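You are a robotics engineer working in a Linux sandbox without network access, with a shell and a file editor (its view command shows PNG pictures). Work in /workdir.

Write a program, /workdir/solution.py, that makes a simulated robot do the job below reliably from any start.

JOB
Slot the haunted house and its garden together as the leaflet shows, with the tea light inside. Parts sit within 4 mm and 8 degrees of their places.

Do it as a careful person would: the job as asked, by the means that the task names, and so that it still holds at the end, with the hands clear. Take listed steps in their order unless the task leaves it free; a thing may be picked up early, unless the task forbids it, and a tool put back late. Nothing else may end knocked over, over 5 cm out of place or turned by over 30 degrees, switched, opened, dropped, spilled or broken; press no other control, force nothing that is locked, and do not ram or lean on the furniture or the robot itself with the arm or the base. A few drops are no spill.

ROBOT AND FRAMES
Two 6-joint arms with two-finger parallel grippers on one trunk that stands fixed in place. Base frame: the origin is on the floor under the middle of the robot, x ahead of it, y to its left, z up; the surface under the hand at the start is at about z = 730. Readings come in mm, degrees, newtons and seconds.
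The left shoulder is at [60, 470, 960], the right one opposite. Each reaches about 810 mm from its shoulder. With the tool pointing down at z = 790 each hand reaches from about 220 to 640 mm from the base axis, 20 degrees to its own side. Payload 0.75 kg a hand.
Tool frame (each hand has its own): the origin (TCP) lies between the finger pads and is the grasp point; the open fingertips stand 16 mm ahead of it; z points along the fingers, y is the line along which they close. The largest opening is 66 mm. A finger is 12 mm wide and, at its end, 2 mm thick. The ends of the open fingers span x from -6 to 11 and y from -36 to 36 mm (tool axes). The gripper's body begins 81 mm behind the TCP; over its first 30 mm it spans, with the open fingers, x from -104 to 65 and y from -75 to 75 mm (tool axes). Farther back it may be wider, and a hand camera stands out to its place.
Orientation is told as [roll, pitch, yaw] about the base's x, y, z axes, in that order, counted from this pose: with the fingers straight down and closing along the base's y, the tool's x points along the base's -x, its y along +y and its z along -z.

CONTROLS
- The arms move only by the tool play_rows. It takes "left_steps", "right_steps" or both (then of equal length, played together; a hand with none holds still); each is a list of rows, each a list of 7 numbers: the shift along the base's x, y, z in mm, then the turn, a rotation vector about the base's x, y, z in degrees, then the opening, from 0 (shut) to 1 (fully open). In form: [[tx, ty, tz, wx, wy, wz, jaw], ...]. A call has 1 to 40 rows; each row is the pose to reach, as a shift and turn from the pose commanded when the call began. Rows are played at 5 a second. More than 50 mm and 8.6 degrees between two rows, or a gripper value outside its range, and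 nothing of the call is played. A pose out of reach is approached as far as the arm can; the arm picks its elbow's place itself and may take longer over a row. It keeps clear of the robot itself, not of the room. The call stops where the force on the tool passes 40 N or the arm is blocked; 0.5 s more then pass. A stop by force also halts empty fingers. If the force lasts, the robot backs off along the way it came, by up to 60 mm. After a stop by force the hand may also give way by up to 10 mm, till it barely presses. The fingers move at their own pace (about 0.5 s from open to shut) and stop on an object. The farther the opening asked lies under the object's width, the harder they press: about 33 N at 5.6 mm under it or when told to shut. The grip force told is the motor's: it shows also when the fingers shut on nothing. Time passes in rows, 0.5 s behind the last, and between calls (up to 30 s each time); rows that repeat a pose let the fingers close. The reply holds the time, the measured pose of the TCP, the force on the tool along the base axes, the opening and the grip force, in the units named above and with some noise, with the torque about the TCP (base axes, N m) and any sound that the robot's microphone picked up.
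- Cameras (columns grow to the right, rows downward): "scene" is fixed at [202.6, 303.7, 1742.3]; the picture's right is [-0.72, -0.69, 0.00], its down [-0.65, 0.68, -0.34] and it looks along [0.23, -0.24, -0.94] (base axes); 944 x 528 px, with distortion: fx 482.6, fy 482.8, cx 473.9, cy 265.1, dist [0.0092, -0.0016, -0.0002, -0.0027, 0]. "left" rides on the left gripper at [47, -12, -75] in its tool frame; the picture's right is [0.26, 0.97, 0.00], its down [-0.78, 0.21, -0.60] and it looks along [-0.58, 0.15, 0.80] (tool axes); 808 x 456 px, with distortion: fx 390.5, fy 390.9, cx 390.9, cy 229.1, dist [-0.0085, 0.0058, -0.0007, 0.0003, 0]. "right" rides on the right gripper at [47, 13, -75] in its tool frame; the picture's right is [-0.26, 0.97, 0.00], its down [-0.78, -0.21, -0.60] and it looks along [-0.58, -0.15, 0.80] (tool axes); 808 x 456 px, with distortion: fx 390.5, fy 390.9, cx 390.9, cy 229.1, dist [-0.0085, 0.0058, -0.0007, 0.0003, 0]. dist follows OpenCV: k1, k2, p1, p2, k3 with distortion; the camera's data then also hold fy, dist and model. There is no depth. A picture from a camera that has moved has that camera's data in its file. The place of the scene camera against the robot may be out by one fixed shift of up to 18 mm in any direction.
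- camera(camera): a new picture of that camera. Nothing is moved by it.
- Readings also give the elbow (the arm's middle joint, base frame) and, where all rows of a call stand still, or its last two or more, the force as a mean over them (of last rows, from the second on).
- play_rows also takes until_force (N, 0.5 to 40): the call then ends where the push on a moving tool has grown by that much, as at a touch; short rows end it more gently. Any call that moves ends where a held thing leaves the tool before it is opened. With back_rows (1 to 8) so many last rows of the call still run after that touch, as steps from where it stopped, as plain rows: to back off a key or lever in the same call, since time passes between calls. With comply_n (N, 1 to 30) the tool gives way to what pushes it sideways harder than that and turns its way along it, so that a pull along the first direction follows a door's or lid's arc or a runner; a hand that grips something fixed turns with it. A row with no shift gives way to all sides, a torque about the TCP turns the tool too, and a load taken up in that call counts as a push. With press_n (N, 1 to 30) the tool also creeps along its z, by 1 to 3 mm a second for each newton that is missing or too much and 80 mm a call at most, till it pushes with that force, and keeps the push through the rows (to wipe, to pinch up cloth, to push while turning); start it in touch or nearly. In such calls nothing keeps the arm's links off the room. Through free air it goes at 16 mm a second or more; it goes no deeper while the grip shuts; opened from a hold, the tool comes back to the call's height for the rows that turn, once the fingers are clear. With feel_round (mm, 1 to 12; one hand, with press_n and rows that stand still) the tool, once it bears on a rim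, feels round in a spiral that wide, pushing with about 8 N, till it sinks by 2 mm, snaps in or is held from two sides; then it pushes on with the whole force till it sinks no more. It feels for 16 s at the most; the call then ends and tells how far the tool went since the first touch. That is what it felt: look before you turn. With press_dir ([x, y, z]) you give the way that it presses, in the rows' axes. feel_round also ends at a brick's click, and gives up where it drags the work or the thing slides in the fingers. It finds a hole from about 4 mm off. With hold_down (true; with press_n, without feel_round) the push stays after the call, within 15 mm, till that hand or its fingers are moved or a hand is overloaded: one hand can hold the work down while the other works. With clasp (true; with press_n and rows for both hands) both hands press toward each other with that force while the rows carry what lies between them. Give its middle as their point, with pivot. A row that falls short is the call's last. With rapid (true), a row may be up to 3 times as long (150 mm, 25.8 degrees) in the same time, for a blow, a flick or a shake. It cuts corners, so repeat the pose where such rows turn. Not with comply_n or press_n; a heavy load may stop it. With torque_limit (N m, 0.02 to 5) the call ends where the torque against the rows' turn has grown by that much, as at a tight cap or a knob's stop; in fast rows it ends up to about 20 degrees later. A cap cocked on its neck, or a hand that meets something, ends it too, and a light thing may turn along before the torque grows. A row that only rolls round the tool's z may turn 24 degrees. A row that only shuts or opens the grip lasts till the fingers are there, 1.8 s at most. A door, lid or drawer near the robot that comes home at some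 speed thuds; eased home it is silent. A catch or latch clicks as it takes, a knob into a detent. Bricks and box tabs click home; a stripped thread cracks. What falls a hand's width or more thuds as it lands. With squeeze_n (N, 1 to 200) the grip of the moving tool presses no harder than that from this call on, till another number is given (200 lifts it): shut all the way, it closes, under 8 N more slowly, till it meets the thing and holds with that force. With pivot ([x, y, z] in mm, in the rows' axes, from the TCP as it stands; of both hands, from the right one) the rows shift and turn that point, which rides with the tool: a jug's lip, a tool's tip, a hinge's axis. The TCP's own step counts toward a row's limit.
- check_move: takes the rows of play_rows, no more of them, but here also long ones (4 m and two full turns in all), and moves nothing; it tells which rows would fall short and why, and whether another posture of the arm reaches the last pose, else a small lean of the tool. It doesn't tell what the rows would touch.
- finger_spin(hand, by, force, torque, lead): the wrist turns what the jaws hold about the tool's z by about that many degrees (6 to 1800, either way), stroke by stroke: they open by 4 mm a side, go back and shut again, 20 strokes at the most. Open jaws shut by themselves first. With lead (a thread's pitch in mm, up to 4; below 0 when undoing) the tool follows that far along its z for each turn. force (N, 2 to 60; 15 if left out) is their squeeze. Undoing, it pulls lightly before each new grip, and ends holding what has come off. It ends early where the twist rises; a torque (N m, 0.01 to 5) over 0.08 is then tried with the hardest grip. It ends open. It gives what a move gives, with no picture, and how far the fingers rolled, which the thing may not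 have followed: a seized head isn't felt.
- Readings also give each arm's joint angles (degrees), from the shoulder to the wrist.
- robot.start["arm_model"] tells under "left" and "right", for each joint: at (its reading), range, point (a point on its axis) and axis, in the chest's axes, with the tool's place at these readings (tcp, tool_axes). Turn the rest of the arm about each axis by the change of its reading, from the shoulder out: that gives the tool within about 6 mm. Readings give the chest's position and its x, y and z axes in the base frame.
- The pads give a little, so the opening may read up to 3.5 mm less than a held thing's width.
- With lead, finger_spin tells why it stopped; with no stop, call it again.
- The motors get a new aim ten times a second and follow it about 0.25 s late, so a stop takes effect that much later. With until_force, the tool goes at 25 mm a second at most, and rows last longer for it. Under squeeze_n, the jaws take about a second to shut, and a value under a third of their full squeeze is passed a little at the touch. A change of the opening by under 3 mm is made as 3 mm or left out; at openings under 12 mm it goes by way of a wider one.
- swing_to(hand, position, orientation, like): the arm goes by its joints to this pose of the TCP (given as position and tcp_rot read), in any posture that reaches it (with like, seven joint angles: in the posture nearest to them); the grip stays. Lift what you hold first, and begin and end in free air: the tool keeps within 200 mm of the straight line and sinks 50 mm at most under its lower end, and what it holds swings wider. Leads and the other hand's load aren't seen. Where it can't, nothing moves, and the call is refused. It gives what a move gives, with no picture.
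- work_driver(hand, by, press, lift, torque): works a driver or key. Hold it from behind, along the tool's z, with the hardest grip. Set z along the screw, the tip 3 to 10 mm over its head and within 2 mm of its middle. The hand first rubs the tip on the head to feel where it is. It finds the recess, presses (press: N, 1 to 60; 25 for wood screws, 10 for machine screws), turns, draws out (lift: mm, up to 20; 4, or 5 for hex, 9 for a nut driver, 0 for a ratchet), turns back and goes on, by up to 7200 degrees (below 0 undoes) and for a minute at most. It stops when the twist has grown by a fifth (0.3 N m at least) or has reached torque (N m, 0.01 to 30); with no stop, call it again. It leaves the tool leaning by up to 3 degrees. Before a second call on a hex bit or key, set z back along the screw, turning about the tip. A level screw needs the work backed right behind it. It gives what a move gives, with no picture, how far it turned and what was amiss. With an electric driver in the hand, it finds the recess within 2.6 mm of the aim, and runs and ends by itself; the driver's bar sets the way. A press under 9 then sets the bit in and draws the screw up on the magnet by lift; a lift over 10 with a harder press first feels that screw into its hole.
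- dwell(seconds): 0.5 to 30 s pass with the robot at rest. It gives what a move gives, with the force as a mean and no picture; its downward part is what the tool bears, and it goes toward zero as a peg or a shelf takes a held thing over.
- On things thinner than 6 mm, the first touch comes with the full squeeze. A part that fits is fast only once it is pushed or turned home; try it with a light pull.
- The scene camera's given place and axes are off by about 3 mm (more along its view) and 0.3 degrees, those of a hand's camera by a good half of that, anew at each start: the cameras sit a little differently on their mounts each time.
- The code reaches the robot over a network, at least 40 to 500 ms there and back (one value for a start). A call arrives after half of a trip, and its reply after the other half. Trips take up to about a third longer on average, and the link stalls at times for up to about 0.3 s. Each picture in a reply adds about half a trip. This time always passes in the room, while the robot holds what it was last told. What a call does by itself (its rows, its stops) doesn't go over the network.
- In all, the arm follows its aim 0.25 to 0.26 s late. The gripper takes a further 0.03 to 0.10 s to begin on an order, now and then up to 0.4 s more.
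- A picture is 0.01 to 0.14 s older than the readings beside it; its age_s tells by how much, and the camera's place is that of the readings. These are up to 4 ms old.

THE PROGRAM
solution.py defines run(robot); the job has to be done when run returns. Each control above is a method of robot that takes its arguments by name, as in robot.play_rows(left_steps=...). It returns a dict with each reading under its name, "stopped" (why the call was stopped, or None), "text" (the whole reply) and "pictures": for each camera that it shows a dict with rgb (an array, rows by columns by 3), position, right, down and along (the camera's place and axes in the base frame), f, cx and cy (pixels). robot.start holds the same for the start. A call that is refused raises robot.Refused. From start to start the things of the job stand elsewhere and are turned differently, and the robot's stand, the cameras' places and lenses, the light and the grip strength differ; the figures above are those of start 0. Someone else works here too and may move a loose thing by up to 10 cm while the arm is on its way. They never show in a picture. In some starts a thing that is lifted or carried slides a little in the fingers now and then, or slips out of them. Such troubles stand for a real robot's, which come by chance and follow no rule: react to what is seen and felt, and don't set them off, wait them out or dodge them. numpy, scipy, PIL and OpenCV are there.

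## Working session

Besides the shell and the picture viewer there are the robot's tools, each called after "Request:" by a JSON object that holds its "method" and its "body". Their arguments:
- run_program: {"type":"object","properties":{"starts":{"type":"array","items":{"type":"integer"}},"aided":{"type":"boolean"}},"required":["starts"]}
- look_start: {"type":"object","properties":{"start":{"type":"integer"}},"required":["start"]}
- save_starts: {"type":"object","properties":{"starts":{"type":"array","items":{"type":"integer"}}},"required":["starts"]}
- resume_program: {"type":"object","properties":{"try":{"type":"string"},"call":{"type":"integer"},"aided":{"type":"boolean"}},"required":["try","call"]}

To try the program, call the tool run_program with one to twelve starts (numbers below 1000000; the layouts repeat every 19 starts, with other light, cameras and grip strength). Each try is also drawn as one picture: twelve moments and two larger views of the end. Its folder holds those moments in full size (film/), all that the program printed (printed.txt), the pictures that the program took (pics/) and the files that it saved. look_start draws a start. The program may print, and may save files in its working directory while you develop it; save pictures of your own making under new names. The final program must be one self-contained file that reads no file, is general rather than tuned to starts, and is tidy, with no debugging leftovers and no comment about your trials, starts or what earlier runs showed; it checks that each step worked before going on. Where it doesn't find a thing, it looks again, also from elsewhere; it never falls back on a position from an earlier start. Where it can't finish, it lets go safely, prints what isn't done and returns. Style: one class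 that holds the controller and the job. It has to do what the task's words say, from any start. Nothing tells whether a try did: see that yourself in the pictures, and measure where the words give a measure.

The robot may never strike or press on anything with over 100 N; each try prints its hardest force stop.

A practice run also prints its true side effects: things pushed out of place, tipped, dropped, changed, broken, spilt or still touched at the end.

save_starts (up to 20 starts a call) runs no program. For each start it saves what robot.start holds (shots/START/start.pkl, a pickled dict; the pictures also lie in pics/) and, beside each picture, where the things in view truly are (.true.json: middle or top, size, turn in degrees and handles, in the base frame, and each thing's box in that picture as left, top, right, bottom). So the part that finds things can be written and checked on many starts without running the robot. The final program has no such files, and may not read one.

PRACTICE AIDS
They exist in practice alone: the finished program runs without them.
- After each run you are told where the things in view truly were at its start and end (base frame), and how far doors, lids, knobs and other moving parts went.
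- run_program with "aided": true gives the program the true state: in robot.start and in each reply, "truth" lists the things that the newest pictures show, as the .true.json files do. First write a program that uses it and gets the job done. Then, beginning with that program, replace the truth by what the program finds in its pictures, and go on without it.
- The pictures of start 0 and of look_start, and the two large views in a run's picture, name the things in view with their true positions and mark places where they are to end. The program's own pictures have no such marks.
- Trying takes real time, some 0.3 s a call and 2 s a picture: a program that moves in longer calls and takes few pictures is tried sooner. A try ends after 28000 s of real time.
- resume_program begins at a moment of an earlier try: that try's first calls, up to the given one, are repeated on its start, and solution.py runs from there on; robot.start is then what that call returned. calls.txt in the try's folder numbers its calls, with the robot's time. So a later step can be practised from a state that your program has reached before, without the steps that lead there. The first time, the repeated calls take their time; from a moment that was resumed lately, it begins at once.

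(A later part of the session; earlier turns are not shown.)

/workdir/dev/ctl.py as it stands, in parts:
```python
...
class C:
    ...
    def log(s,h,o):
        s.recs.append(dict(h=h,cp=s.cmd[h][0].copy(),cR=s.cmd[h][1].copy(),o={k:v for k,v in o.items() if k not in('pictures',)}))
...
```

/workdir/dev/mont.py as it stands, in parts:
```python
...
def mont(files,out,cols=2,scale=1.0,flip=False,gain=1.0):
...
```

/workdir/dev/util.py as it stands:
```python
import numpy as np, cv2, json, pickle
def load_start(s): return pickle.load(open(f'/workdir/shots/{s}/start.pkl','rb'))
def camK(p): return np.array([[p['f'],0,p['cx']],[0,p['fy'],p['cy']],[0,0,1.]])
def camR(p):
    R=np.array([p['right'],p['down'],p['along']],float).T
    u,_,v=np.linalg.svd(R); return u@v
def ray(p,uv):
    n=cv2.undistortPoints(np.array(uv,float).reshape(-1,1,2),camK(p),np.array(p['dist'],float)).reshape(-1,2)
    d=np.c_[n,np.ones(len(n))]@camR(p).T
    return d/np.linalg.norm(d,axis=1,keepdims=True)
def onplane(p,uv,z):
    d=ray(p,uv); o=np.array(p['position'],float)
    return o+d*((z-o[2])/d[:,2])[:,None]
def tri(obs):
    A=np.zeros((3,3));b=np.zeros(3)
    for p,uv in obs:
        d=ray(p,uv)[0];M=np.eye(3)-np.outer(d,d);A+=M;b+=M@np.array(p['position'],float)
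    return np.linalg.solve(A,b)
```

View /workdir/pics/m.png

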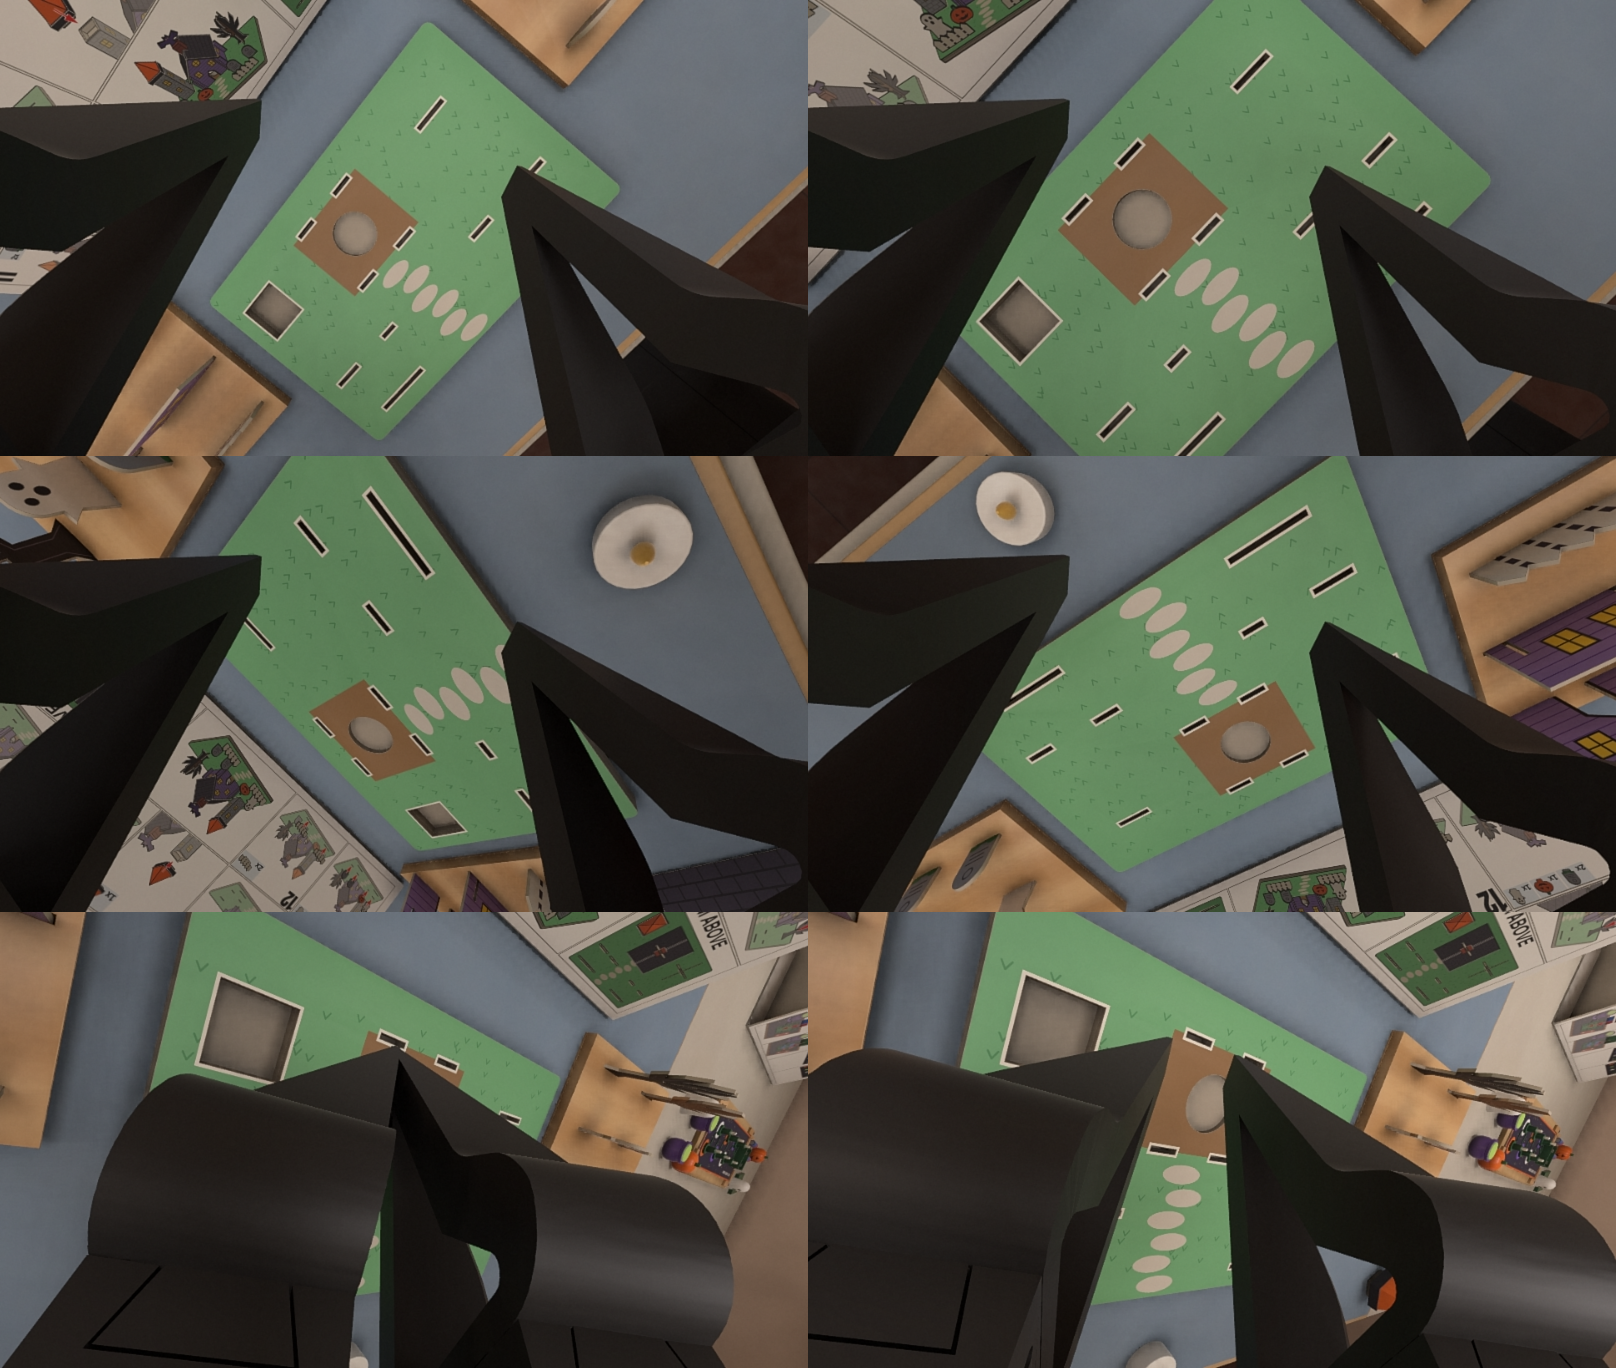

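```bash
cd /workdir; python3 - <<'E'
import sys,pickle; sys.path.insert(0,'dev')
from ctl import *; from mont import *
L=pickle.load(open('runs/007_start3/log.pkl','rb'))
mont([L['pics'][i]['p']['rgb'][...,::-1] for i in (11,12,15,25,26,29)],'pics/m.png',2,1.15,True,1.3)
E
```

```text
(no output)
```

View /workdir/pics/m.png

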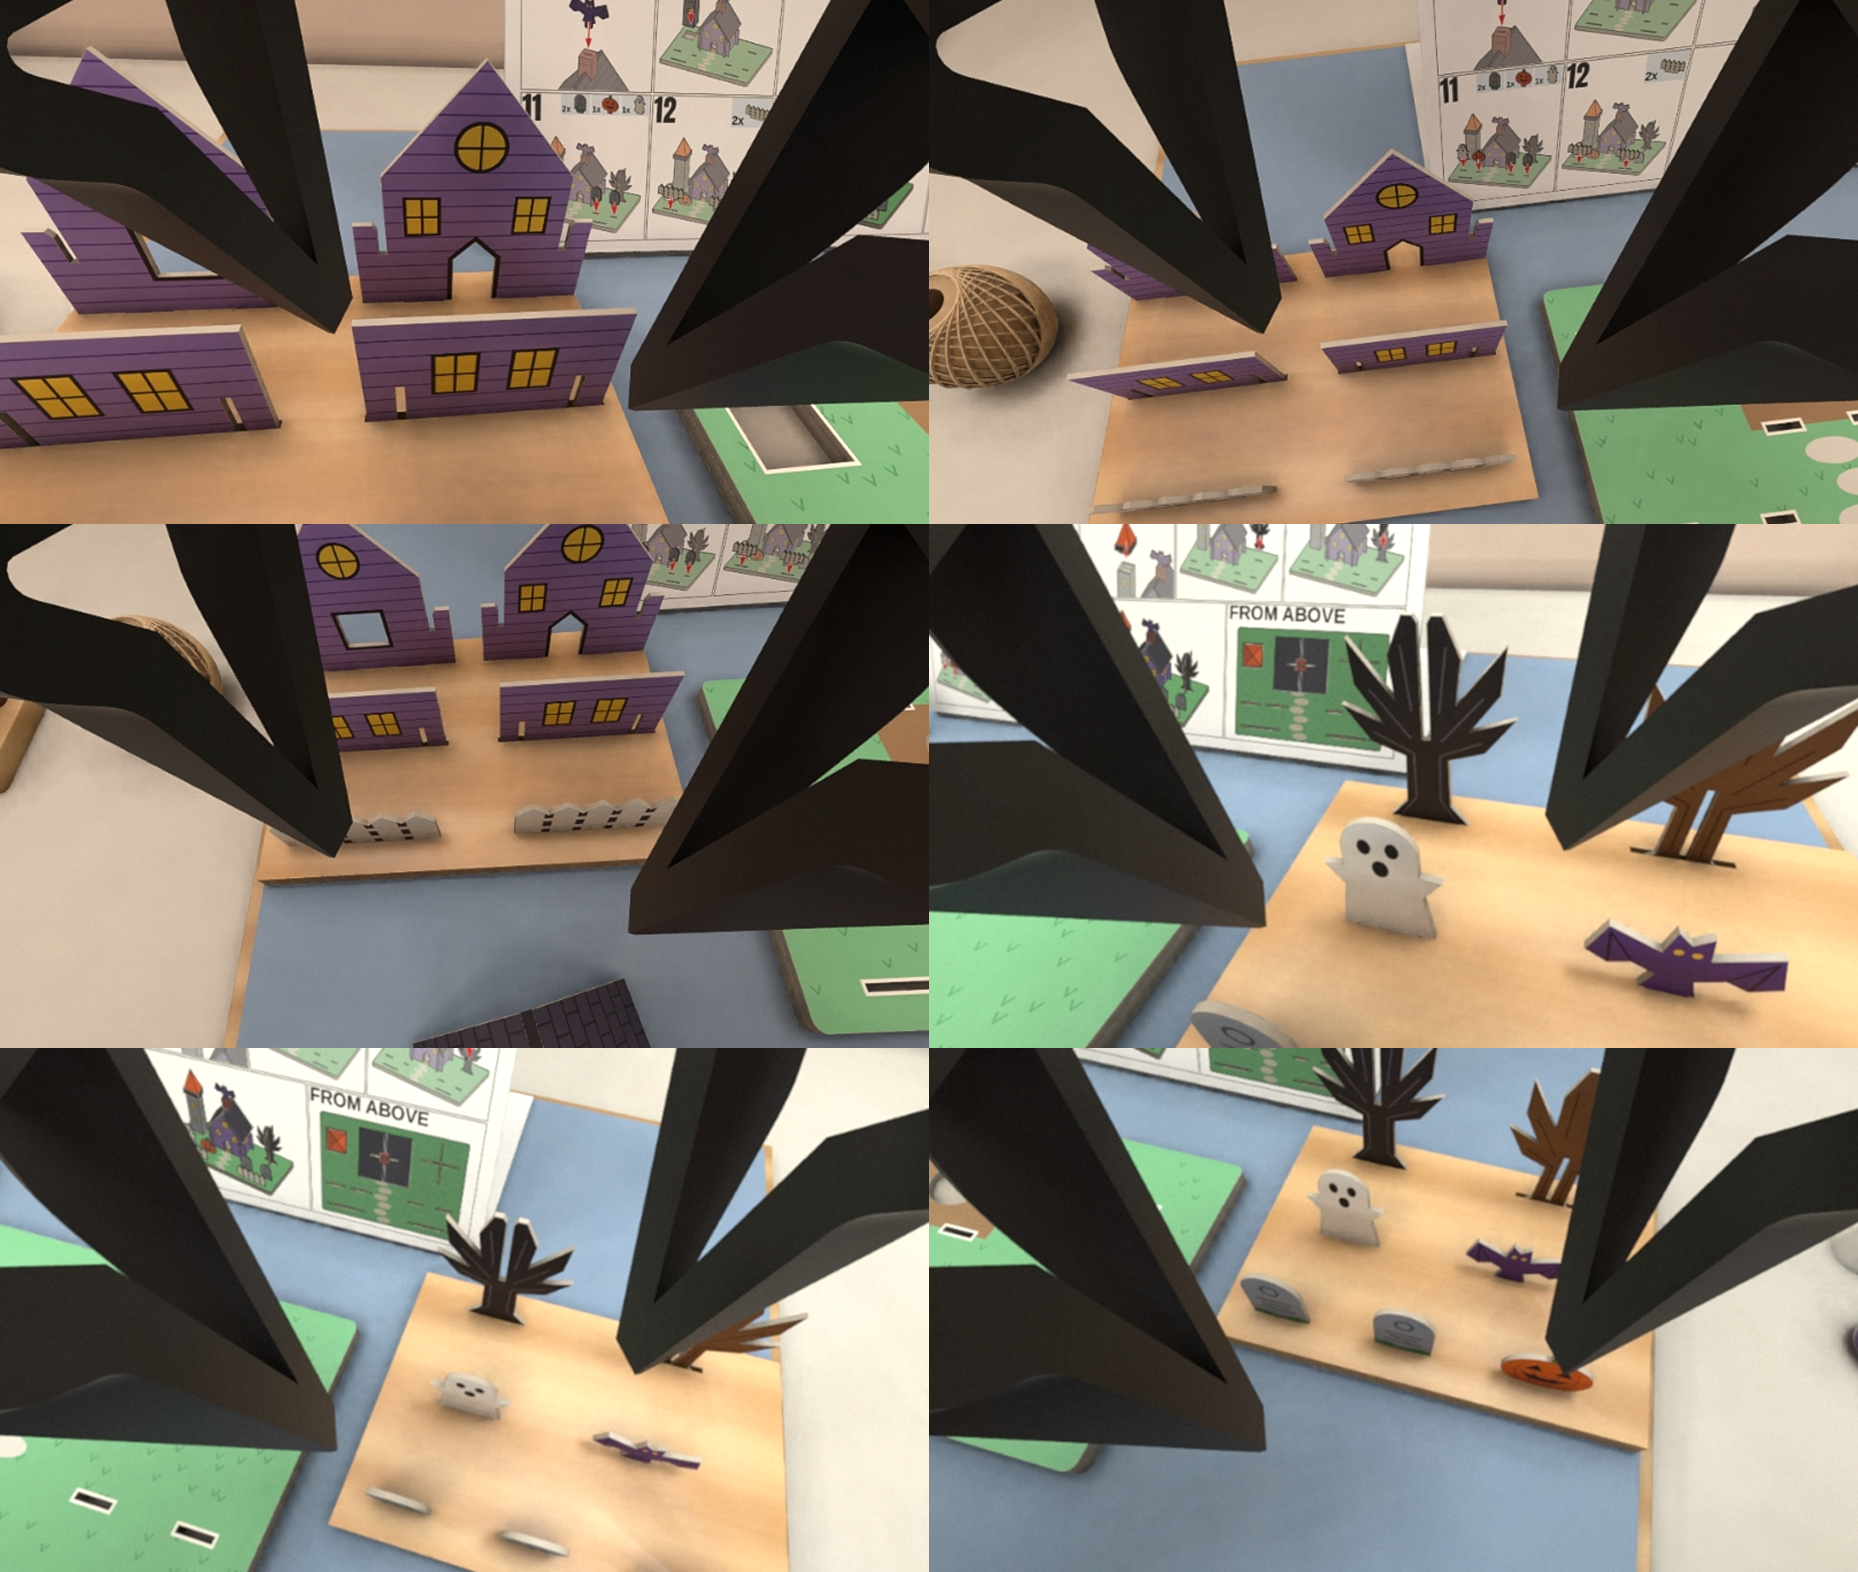

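```bash
cd /workdir; cat > dev/meas.py <<'E'
from util import *
from kin import *
from scipy.ndimage import map_coordinates
from scipy.optimize import least_squares
def proj(p,rv,t,X): return cv2.projectPoints(np.asarray(X,float).reshape(-1,3),rv,t,camK(p),np.array(p['dist'],float))[0].reshape(-1,2)
def pnp(p,X,uv):
    ok,rv,t=cv2.solvePnP(np.array(X,float),np.array(uv,float),camK(p),np.array(p['dist'],float),flags=cv2.SOLVEPNP_SQPNP); return rv.ravel(),t.ravel()
def edges(p,rv,t,segs,rng,step=2.,thr=6):
    img=cv2.GaussianBlur(p['rgb'].astype(np.float32),(0,0),0.7)
    X=[];T=[];I=[]
    for i,(a,b) in enumerate(segs):
        a=np.array(a,float);b=np.array(b,float);L=np.linalg.norm(b-a);n=max(1,int(L/step))
        for k in range(n): X.append(a+(b-a)*(k+.5)/n);T.append((b-a)/L);I.append(i)
    X=np.array(X);T=np.array(T);I=np.array(I)
    u=proj(p,rv,t,X);d=proj(p,rv,t,X+T*.1)-u;d/=np.linalg.norm(d,axis=1)[:,None];n=np.c_[-d[:,1],d[:,0]]
    s=np.arange(-rng-1,rng+1.01,.25);P=u[:,None]+n[:,None]*s[None,:,None]
    prof=cv2.remap(img,P[...,0].astype(np.float32),P[...,1].astype(np.float32),cv2.INTER_CUBIC,borderValue=0)
    g=np.linalg.norm(prof[:,4:]-prof[:,:-4],axis=2);s=s[2:-2]
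    k=g[:,1:-1].argmax(1)+1;r=np.arange(len(k));a,b,c=g[r,k-1],g[r,k],g[r,k+1]
    off=s[k]+.25*np.clip(.5*(a-c)/(a-2*b+c-1e-9),-1,1)
    H,W=img.shape[:2]
    ok=(b>thr)&(k>1)&(k<len(s)-2)&(P.min((1,2))>1)&(P[...,0].max(1)<W-2)&(P[...,1].max(1)<H-2)
    return X[ok],n[ok],(u+n*off[:,None])[ok],I[ok],prof[ok]
def refine(p,rv,t,segs,rngs=(5,3,2),mask=None):
    for rng in rngs:
        X,n,m,I,_=edges(p,rv,t,segs,rng)
        if mask is not None:
            k=~mask[m[:,1].astype(int),m[:,0].astype(int)];X,n,m=X[k],n[k],m[k]
        f=lambda x:((proj(p,x[:3],x[3:],X)-m)*n).sum(1)
        r=least_squares(f,np.r_[rv,t],loss='cauchy',f_scale=.4,x_scale=[.01]*3+[1]*3);rv,t=r.x[:3],r.x[3:]
    return rv,t,np.median(np.abs(r.fun)),len(X)
def rectify(p,rv,t,o,eu,ev,ur,vr,k):
    u=np.arange(ur[0],ur[1],1/k);v=np.arange(vr[1],vr[0],-1/k);U,V=np.meshgrid(u,v)
    X=np.array(o)+U[...,None]*np.array(eu)+V[...,None]*np.array(ev)
    m=proj(p,rv,t,X).reshape(*U.shape,2).astype(np.float32)
    return cv2.remap(p['rgb'],m[...,0],m[...,1],cv2.INTER_CUBIC)
def grid(im,ur,vr,k,step=10,a=.35):
    g=im.copy()
    for u in range(int(np.ceil(ur[0]/step))*step,int(ur[1])+1,step):
        x=int(round((u-ur[0])*k));cv2.line(g,(x,0),(x,g.shape[0]),(255,255,0) if u else (255,0,0),1)
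    for v in range(int(np.ceil(vr[0]/step))*step,int(vr[1])+1,step):
        y=int(round((vr[1]-v)*k));cv2.line(g,(0,y),(g.shape[1],y),(255,255,0) if v else (255,0,0),1)
    g=cv2.addWeighted(g,a,im,1-a,0)
    for u in range(int(np.ceil(ur[0]/step))*step,int(ur[1])+1,step): cv2.putText(g,str(u),(int((u-ur[0])*k)+1,10),0,.35,(255,0,0),1)
    for v in range(int(np.ceil(vr[0]/step))*step,int(vr[1])+1,step): cv2.putText(g,str(v),(1,int((vr[1]-v)*k)-1),0,.35,(255,0,0),1)
    return g
def save(f,im): cv2.imwrite(f,np.ascontiguousarray(im[...,::-1]))
def fingermask(p):
    m=(cv2.GaussianBlur(p['rgb'],(0,0),1).max(2)<75).astype(np.uint8)
    m=cv2.morphologyEx(m,cv2.MORPH_OPEN,np.ones((11,11)));return cv2.dilate(m,np.ones((13,13)))>0
E
python3 - <<'E'
import sys,pickle; sys.path.insert(0,'dev')
from meas import *
L=pickle.load(open('runs/007_start3/log.pkl','rb'))
p=L['pics'][0]['p']
rv,t=pnp(p,[(150,100,0),(150,-100,0),(-150,-100,0),(-150,100,0)],[(429,20),(622,189),(379,442),(208,302)])
segs=[((-142,-100,0),(142,-100,0)),((150,-92,0),(150,92,0)),((142,100,0),(-142,100,0)),((-150,92,0),(-150,-92,0))]
rv,t,e,n=refine(p,rv,t,segs,mask=fingermask(p));print(rv,t,e,n)
im=rectify(p,rv,t,(0,0,0),(1,0,0),(0,1,0),(-160,160),(-110,110),5)
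save('pics/m.png',grid(im,(-160,160),(-110,110),5))
E
```

```text
[-2.74862334  1.27843969  0.21472825] [  8.08254752  16.84452451 325.44487828] 0.09094504339082464 414
```

View /workdir/pics/m.png

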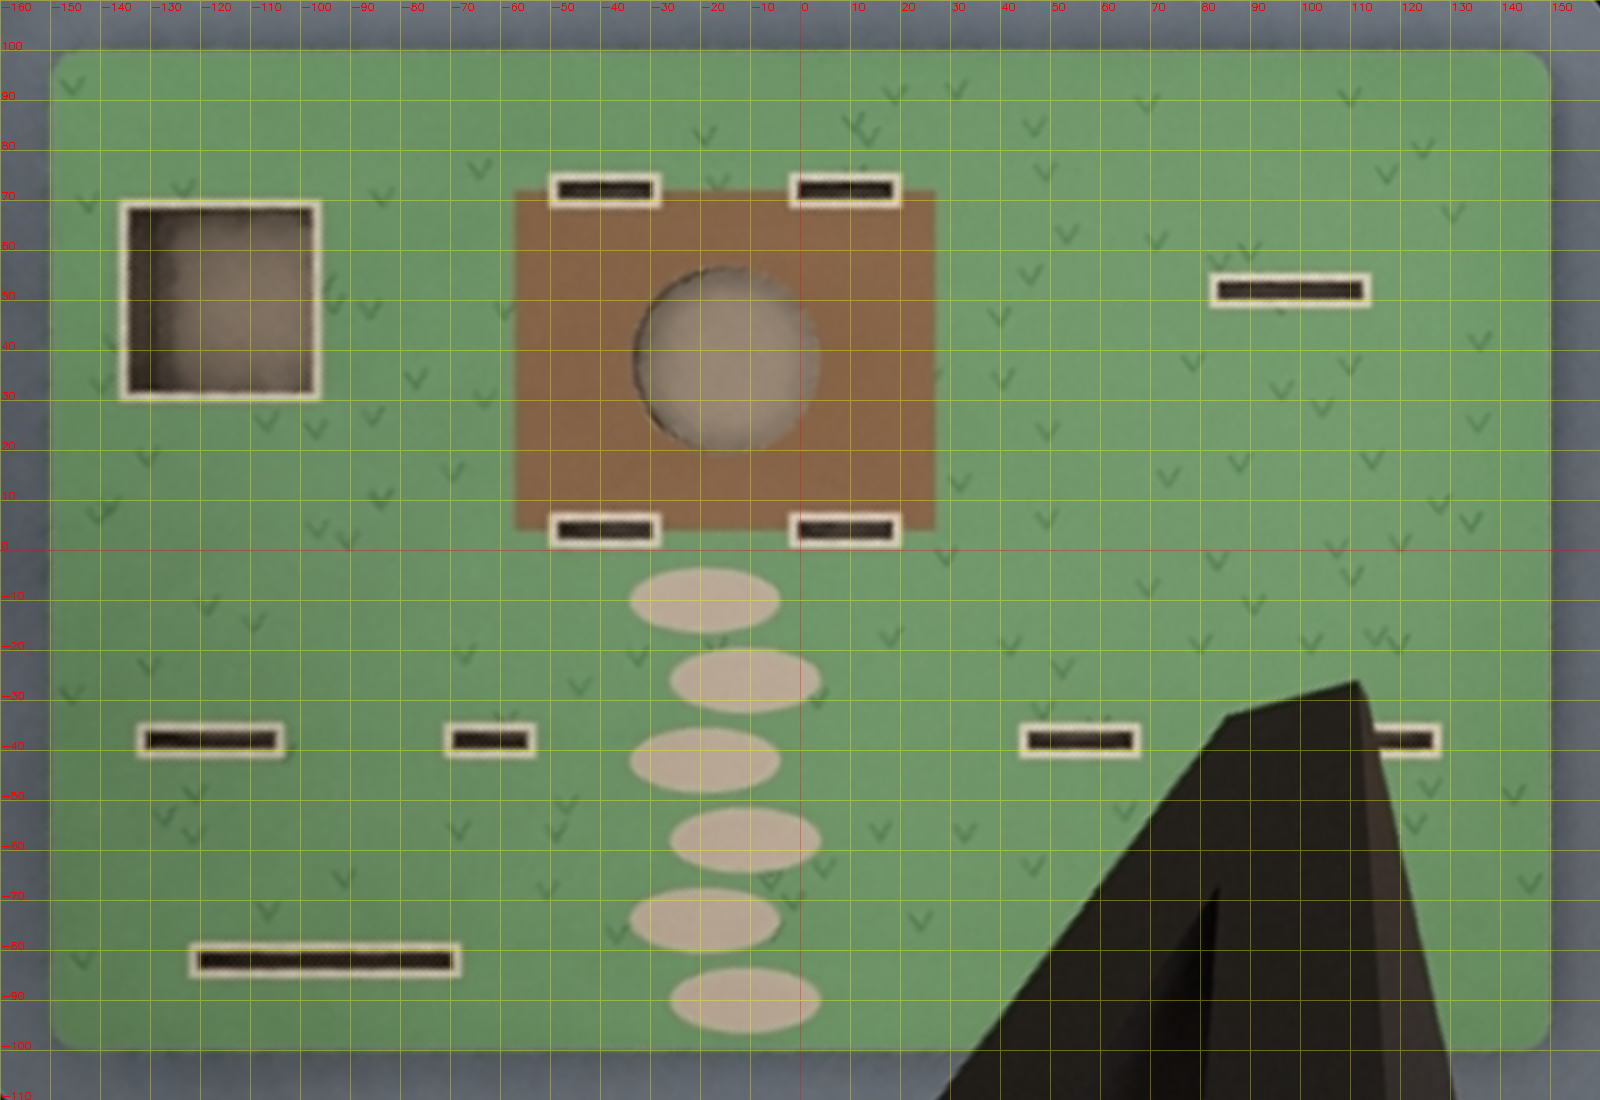

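```bash
cd /workdir
python3 - <<'E'
import sys,pickle; sys.path.insert(0,'dev')
from meas import *
np.set_printoptions(suppress=True,precision=2,linewidth=200)
L=pickle.load(open('runs/007_start3/log.pkl','rb'))
def rect(cx,cy,w,h):
    c=[(cx-w/2,cy-h/2,0),(cx+w/2,cy-h/2,0),(cx+w/2,cy+h/2,0),(cx-w/2,cy+h/2,0)];return [(c[i],c[(i+1)%4]) for i in range(4)]
def ell(cx,cy,a,b,n=24):
    c=[(cx+a*np.cos(t),cy+b*np.sin(t),0) for t in np.arange(n)*2*np.pi/n];return [(c[i],c[(i+1)%n]) for i in range(n)]
p=L['pics'][1]['p']
ov=[(-19,-10),(-11,-26),(-19,-42),(-11,-58),(-19,-74),(-11,-90)]
rv,t=pnp(p,[(-15,38,0),(-116,50,0),(98,52,0),(116,-38,0),(-118,-38,0),(-11,-90,0)],[(334,219),(212,321),(443,71),(572,149),(308,421),(487,359)])
segs=[((-142,-100,0),(142,-100,0)),((150,-92,0),(150,92,0)),((142,100,0),(-142,100,0)),((-150,92,0),(-150,-92,0))]+sum([ell(*o,15,6.5) for o in ov],[])+[((-57,6,0),(-57,70,0)),((27,6,0),(27,70,0))]
rv,t,e,n=refine(p,rv,t,segs,mask=fingermask(p));print(rv,t,e,n)
slots=[(-39,4,19.2),(9,4,19.2),(-39,72,19.2),(9,72,19.2),(98,52,29.2),(-118,-38,26.2),(-62,-38,15.2),(116,-38,21.2),(-95,-82,51.2)]
def meas(sg):
    X,n,m,I,_=edges(p,rv,t,sg,1.2,step=1)
    Rm=cv2.Rodrigues(rv)[0];q=dict(p);q.update(position=-Rm.T@t,right=Rm[0],down=Rm[1],along=Rm[2]);W=onplane(q,m,0)
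    return [np.median(W[I==i][:,1-i%2]) if (I==i).any() else np.nan for i in range(4)]
for cx,cy,l in slots:
    for w,h in((l,3.8),(l+3.2,7)):
        a=meas(rect(cx,cy,w,h));print((cx,cy),np.array([(a[1]+a[3])/2,(a[0]+a[2])/2,a[1]-a[3],a[2]-a[0]]),end=' | ')
    print()
for w in (37.2,40.4):
    a=meas(rect(-116,50,w,w));print(np.array([(a[1]+a[3])/2,(a[0]+a[2])/2,a[1]-a[3],a[2]-a[0]]))
a=meas(rect(-15,38,84,68));print(a)
for i in (0,16):
    p=L['pics'][i]['p'];print(p['rgb'].reshape(-1,3).mean(0))
E
```

```text
[ 2.87 -1.22 -0.06] [  1.87   9.13 242.25] 0.11896972004927124 458
(-39, 4) [-38.99   4.    19.03   3.56] | (-39, 4) [-38.99   4.01  22.52   7.11] | 
(9, 4) [ 9.01  4.01 18.88  3.64] | (9, 4) [ 9.    4.03 22.43  7.11] | 
(-39, 72) [-39.03  72.03  19.01   3.48] | (-39, 72) [-39.03  72.02  22.46   7.12] | 
(9, 72) [ 9.01 72.01 18.93  3.5 ] | (9, 72) [ 9.   72.03 22.54  7.1 ] | 
(98, 52) [97.92 51.98 28.99  3.54] | (98, 52) [98.03 52.01 32.2   6.96] | 
(-118, -38) [-117.95  -38.02   26.04    3.55] | (-118, -38) [-118.04  -38.04   29.47    7.09] | 
(-62, -38) [-61.97 -37.98  15.01   3.58] | (-62, -38) [-62.02 -38.02  18.29   7.07] | 
(116, -38) [115.94 -38.02  21.02   3.6 ] | (116, -38) [116.02 -38.03  24.42   7.06] | 
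(-95, -82) [   nan -82.03    nan   3.59] | (-95, -82) [   nan -81.98    nan   7.11] | 
[-115.96   49.95   37.06   37.09]
[-116.02   49.98   40.55   40.41]
[np.float64(3.946458879166876), np.float64(27.08121446232331), np.float64(72.0081510107412), np.float64(-57.11733729784385)]
[85.87 88.21 77.03]
[ 88.34 103.4   89.67]
```

```bash
cd /workdir; python3 - <<'E'
import sys,pickle; sys.path.insert(0,'dev')
from meas import *
np.set_printoptions(suppress=True,precision=0,linewidth=200)
def stats(im):
    hsv=cv2.cvtColor(cv2.GaussianBlur(im,(0,0),1.5),cv2.COLOR_RGB2HSV)
    g=(hsv[...,0]>40)&(hsv[...,0]<80)&(hsv[...,1]>50)&(hsv[...,2]>80)
    b=(hsv[...,0]>95)&(hsv[...,0]<125)&(hsv[...,1]>20)&(hsv[...,2]>70)
    w=(hsv[...,0]>8)&(hsv[...,0]<20)&(hsv[...,1]>100)&(hsv[...,2]>110)
    return [np.median(im[m],0) if m.sum()>300 else None for m in (g,b,w)]
for s in range(0,19):
    st=load_start(s)
    print(s,*[str(stats(st['pictures'][c]['rgb'])).replace('array','').replace('.','') for c in('left','right','scene')])
L=pickle.load(open('runs/007_start3/log.pkl','rb'))
for p in L['pics'][:14:2]+L['pics'][16::2]: print(p['h'],stats(p['p']['rgb']))
E
```

```text
0 [([126, 177, 126]), ([124, 137, 148]), ([161, 127,  90])] [([116, 159, 111]), ([118, 126, 134]), ([177, 132,  90])] [([116, 156, 110]), ([117, 124, 132]), ([173, 131,  93])]
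1 [([130, 180, 124]), ([128, 139, 146]), ([179, 138,  97])] [([121, 157, 104]), None, ([182, 131,  87])] [([120, 160, 108]), ([121, 127, 133]), ([169, 125,  84])]
2 [([101, 142,  98]), ([103, 112, 120]), ([147, 114,  79])] [([117, 156, 105]), ([115, 120, 125]), ([176, 129,  85])] [([118, 162, 116]), ([115, 125, 135]), ([170, 131,  94])]
3 [([103, 139,  97]), ([ 98, 105, 112]), ([143, 107,  75])] [([123, 179, 130]), ([126, 144, 159]), ([197, 156, 110])] [([106, 146, 103]), ([103, 110, 120]), ([149, 113,  79])]
4 [([119, 170, 122]), ([112, 125, 137]), ([161, 127,  92])] [([125, 178, 127]), ([120, 133, 144]), ([187, 146, 103])] [([122, 170, 125]), ([118, 130, 144]), ([179, 139, 100])]
5 [([128, 171, 117]), ([132, 138, 145]), ([183, 136,  94])] [([136, 190, 135]), ([131, 144, 157]), ([198, 152, 107])] [([121, 166, 118]), ([118, 129, 138]), ([178, 139,  98])]
6 [([105, 147, 103]), ([105, 115, 124]), ([153, 118,  83])] [([101, 140,  98]), ([105, 115, 123]), ([162, 125,  86])] [([105, 151, 107]), ([106, 121, 131]), ([161, 126,  86])]
7 [([119, 164, 114]), ([119, 129, 137]), ([160, 123,  85])] [([ 97, 132,  91]), ([103, 110, 117]), ([159, 119,  80])] [([135, 181, 125]), ([134, 142, 149]), ([189, 141,  95])]
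8 [([114, 154, 106]), ([116, 123, 130]), ([157, 119,  83])] [([ 94, 128,  86]), ([ 95, 102, 106]), ([144, 108,  72])] [([123, 164, 112]), ([124, 131, 137]), ([181, 135,  92])]
9 [([112, 151, 103]), ([115, 121, 127]), ([158, 119,  81])] [([111, 152, 104]), ([109, 117, 123]), ([156, 118,  79])] [([130, 177, 118]), ([133, 142, 146]), ([186, 140,  94])]
10 [([124, 173, 123]), ([122, 133, 146]), ([164, 126,  91])] [([122, 166, 116]), ([119, 126, 134]), ([177, 132,  90])] [([128, 170, 118]), ([126, 133, 141]), ([188, 141,  99])]
11 [([112, 151, 101]), ([113, 119, 123]), ([157, 117,  78])] [([110, 151, 104]), ([118, 127, 134]), ([184, 140,  97])] [([152, 195, 134]), None, ([207, 152, 103])]
12 [([131, 176, 117]), ([130, 137, 142]), ([182, 136,  93])] [([118, 158, 110]), ([118, 126, 134]), ([183, 138,  96])] [([119, 160, 111]), ([117, 124, 131]), ([171, 130,  91])]
13 [([124, 170, 120]), ([124, 133, 143]), ([172, 132,  93])] [([129, 179, 127]), ([126, 138, 149]), ([191, 148, 103])] [([132, 175, 123]), ([132, 139, 147]), ([192, 145, 104])]
14 [([114, 151, 102]), ([115, 119, 125]), ([168, 124,  84])] [None, ([112, 121, 129]), ([158, 113,  75])] [([117, 161, 114]), ([114, 123, 132]), ([173, 134,  94])]
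15 [([117, 158, 107]), ([106, 113, 118]), ([156, 119,  83])] [None, ([ 97, 103, 110]), ([144,  99,  67])] [([105, 143,  99]), ([102, 110, 116]), ([161, 123,  85])]
16 [([113, 155, 106]), ([111, 119, 126]), ([160, 122,  84])] [([125, 162, 105]), None, ([192, 138,  90])] [([118, 165, 117]), ([116, 127, 138]), ([168, 130,  92])]
17 [([113, 154, 105]), ([117, 125, 130]), ([165, 125,  84])] [([122, 170, 118]), ([120, 132, 141]), ([197, 153, 108])] [([105, 150, 106]), ([106, 119, 128]), ([159, 126,  89])]
18 [([122, 164, 111]), ([126, 133, 139]), ([171, 127,  86])] [([ 91, 124,  84]), ([ 90,  96, 101]), ([138, 103,  70])] [([134, 189, 135]), ([128, 143, 154]), ([186, 147, 106])]
left [array([109., 148., 103.]), array([104., 110., 117.]), array([147., 111.,  78.])]
left [array([ 98., 134.,  93.]), array([ 93.,  98., 103.]), array([121.,  88.,  61.])]
left [array([ 96., 132.,  92.]), array([ 97., 102., 109.]), array([133.,  98.,  66.])]
left [array([101., 138.,  96.]), array([ 99., 104., 111.]), array([147., 109.,  74.])]
left [array([105., 142.,  98.]), array([104., 109., 117.]), array([151., 114.,  81.])]
left [array([111., 150., 107.]), array([108., 114., 122.]), array([161., 121.,  85.])]
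left [array([ 92., 124.,  85.]), array([ 95., 100., 107.]), array([144., 110.,  80.])]
right [array([112., 164., 119.]), array([104., 117., 129.]), array([141., 113.,  84.])]
right [array([102., 150., 108.]), array([100., 113., 124.]), array([135., 107.,  76.])]
right [array([118., 169., 123.]), array([117., 133., 148.]), array([166., 132.,  95.])]
right [array([113., 164., 119.]), array([114., 130., 144.]), array([163., 130.,  93.])]
right [array([108., 156., 115.]), array([105., 120., 132.]), array([156., 124.,  89.])]
right [array([103., 147., 106.]), array([119., 136., 151.]), array([192., 154., 110.])]
right [array([107., 156., 112.]), array([116., 133., 148.]), array([166., 133.,  95.])]
```

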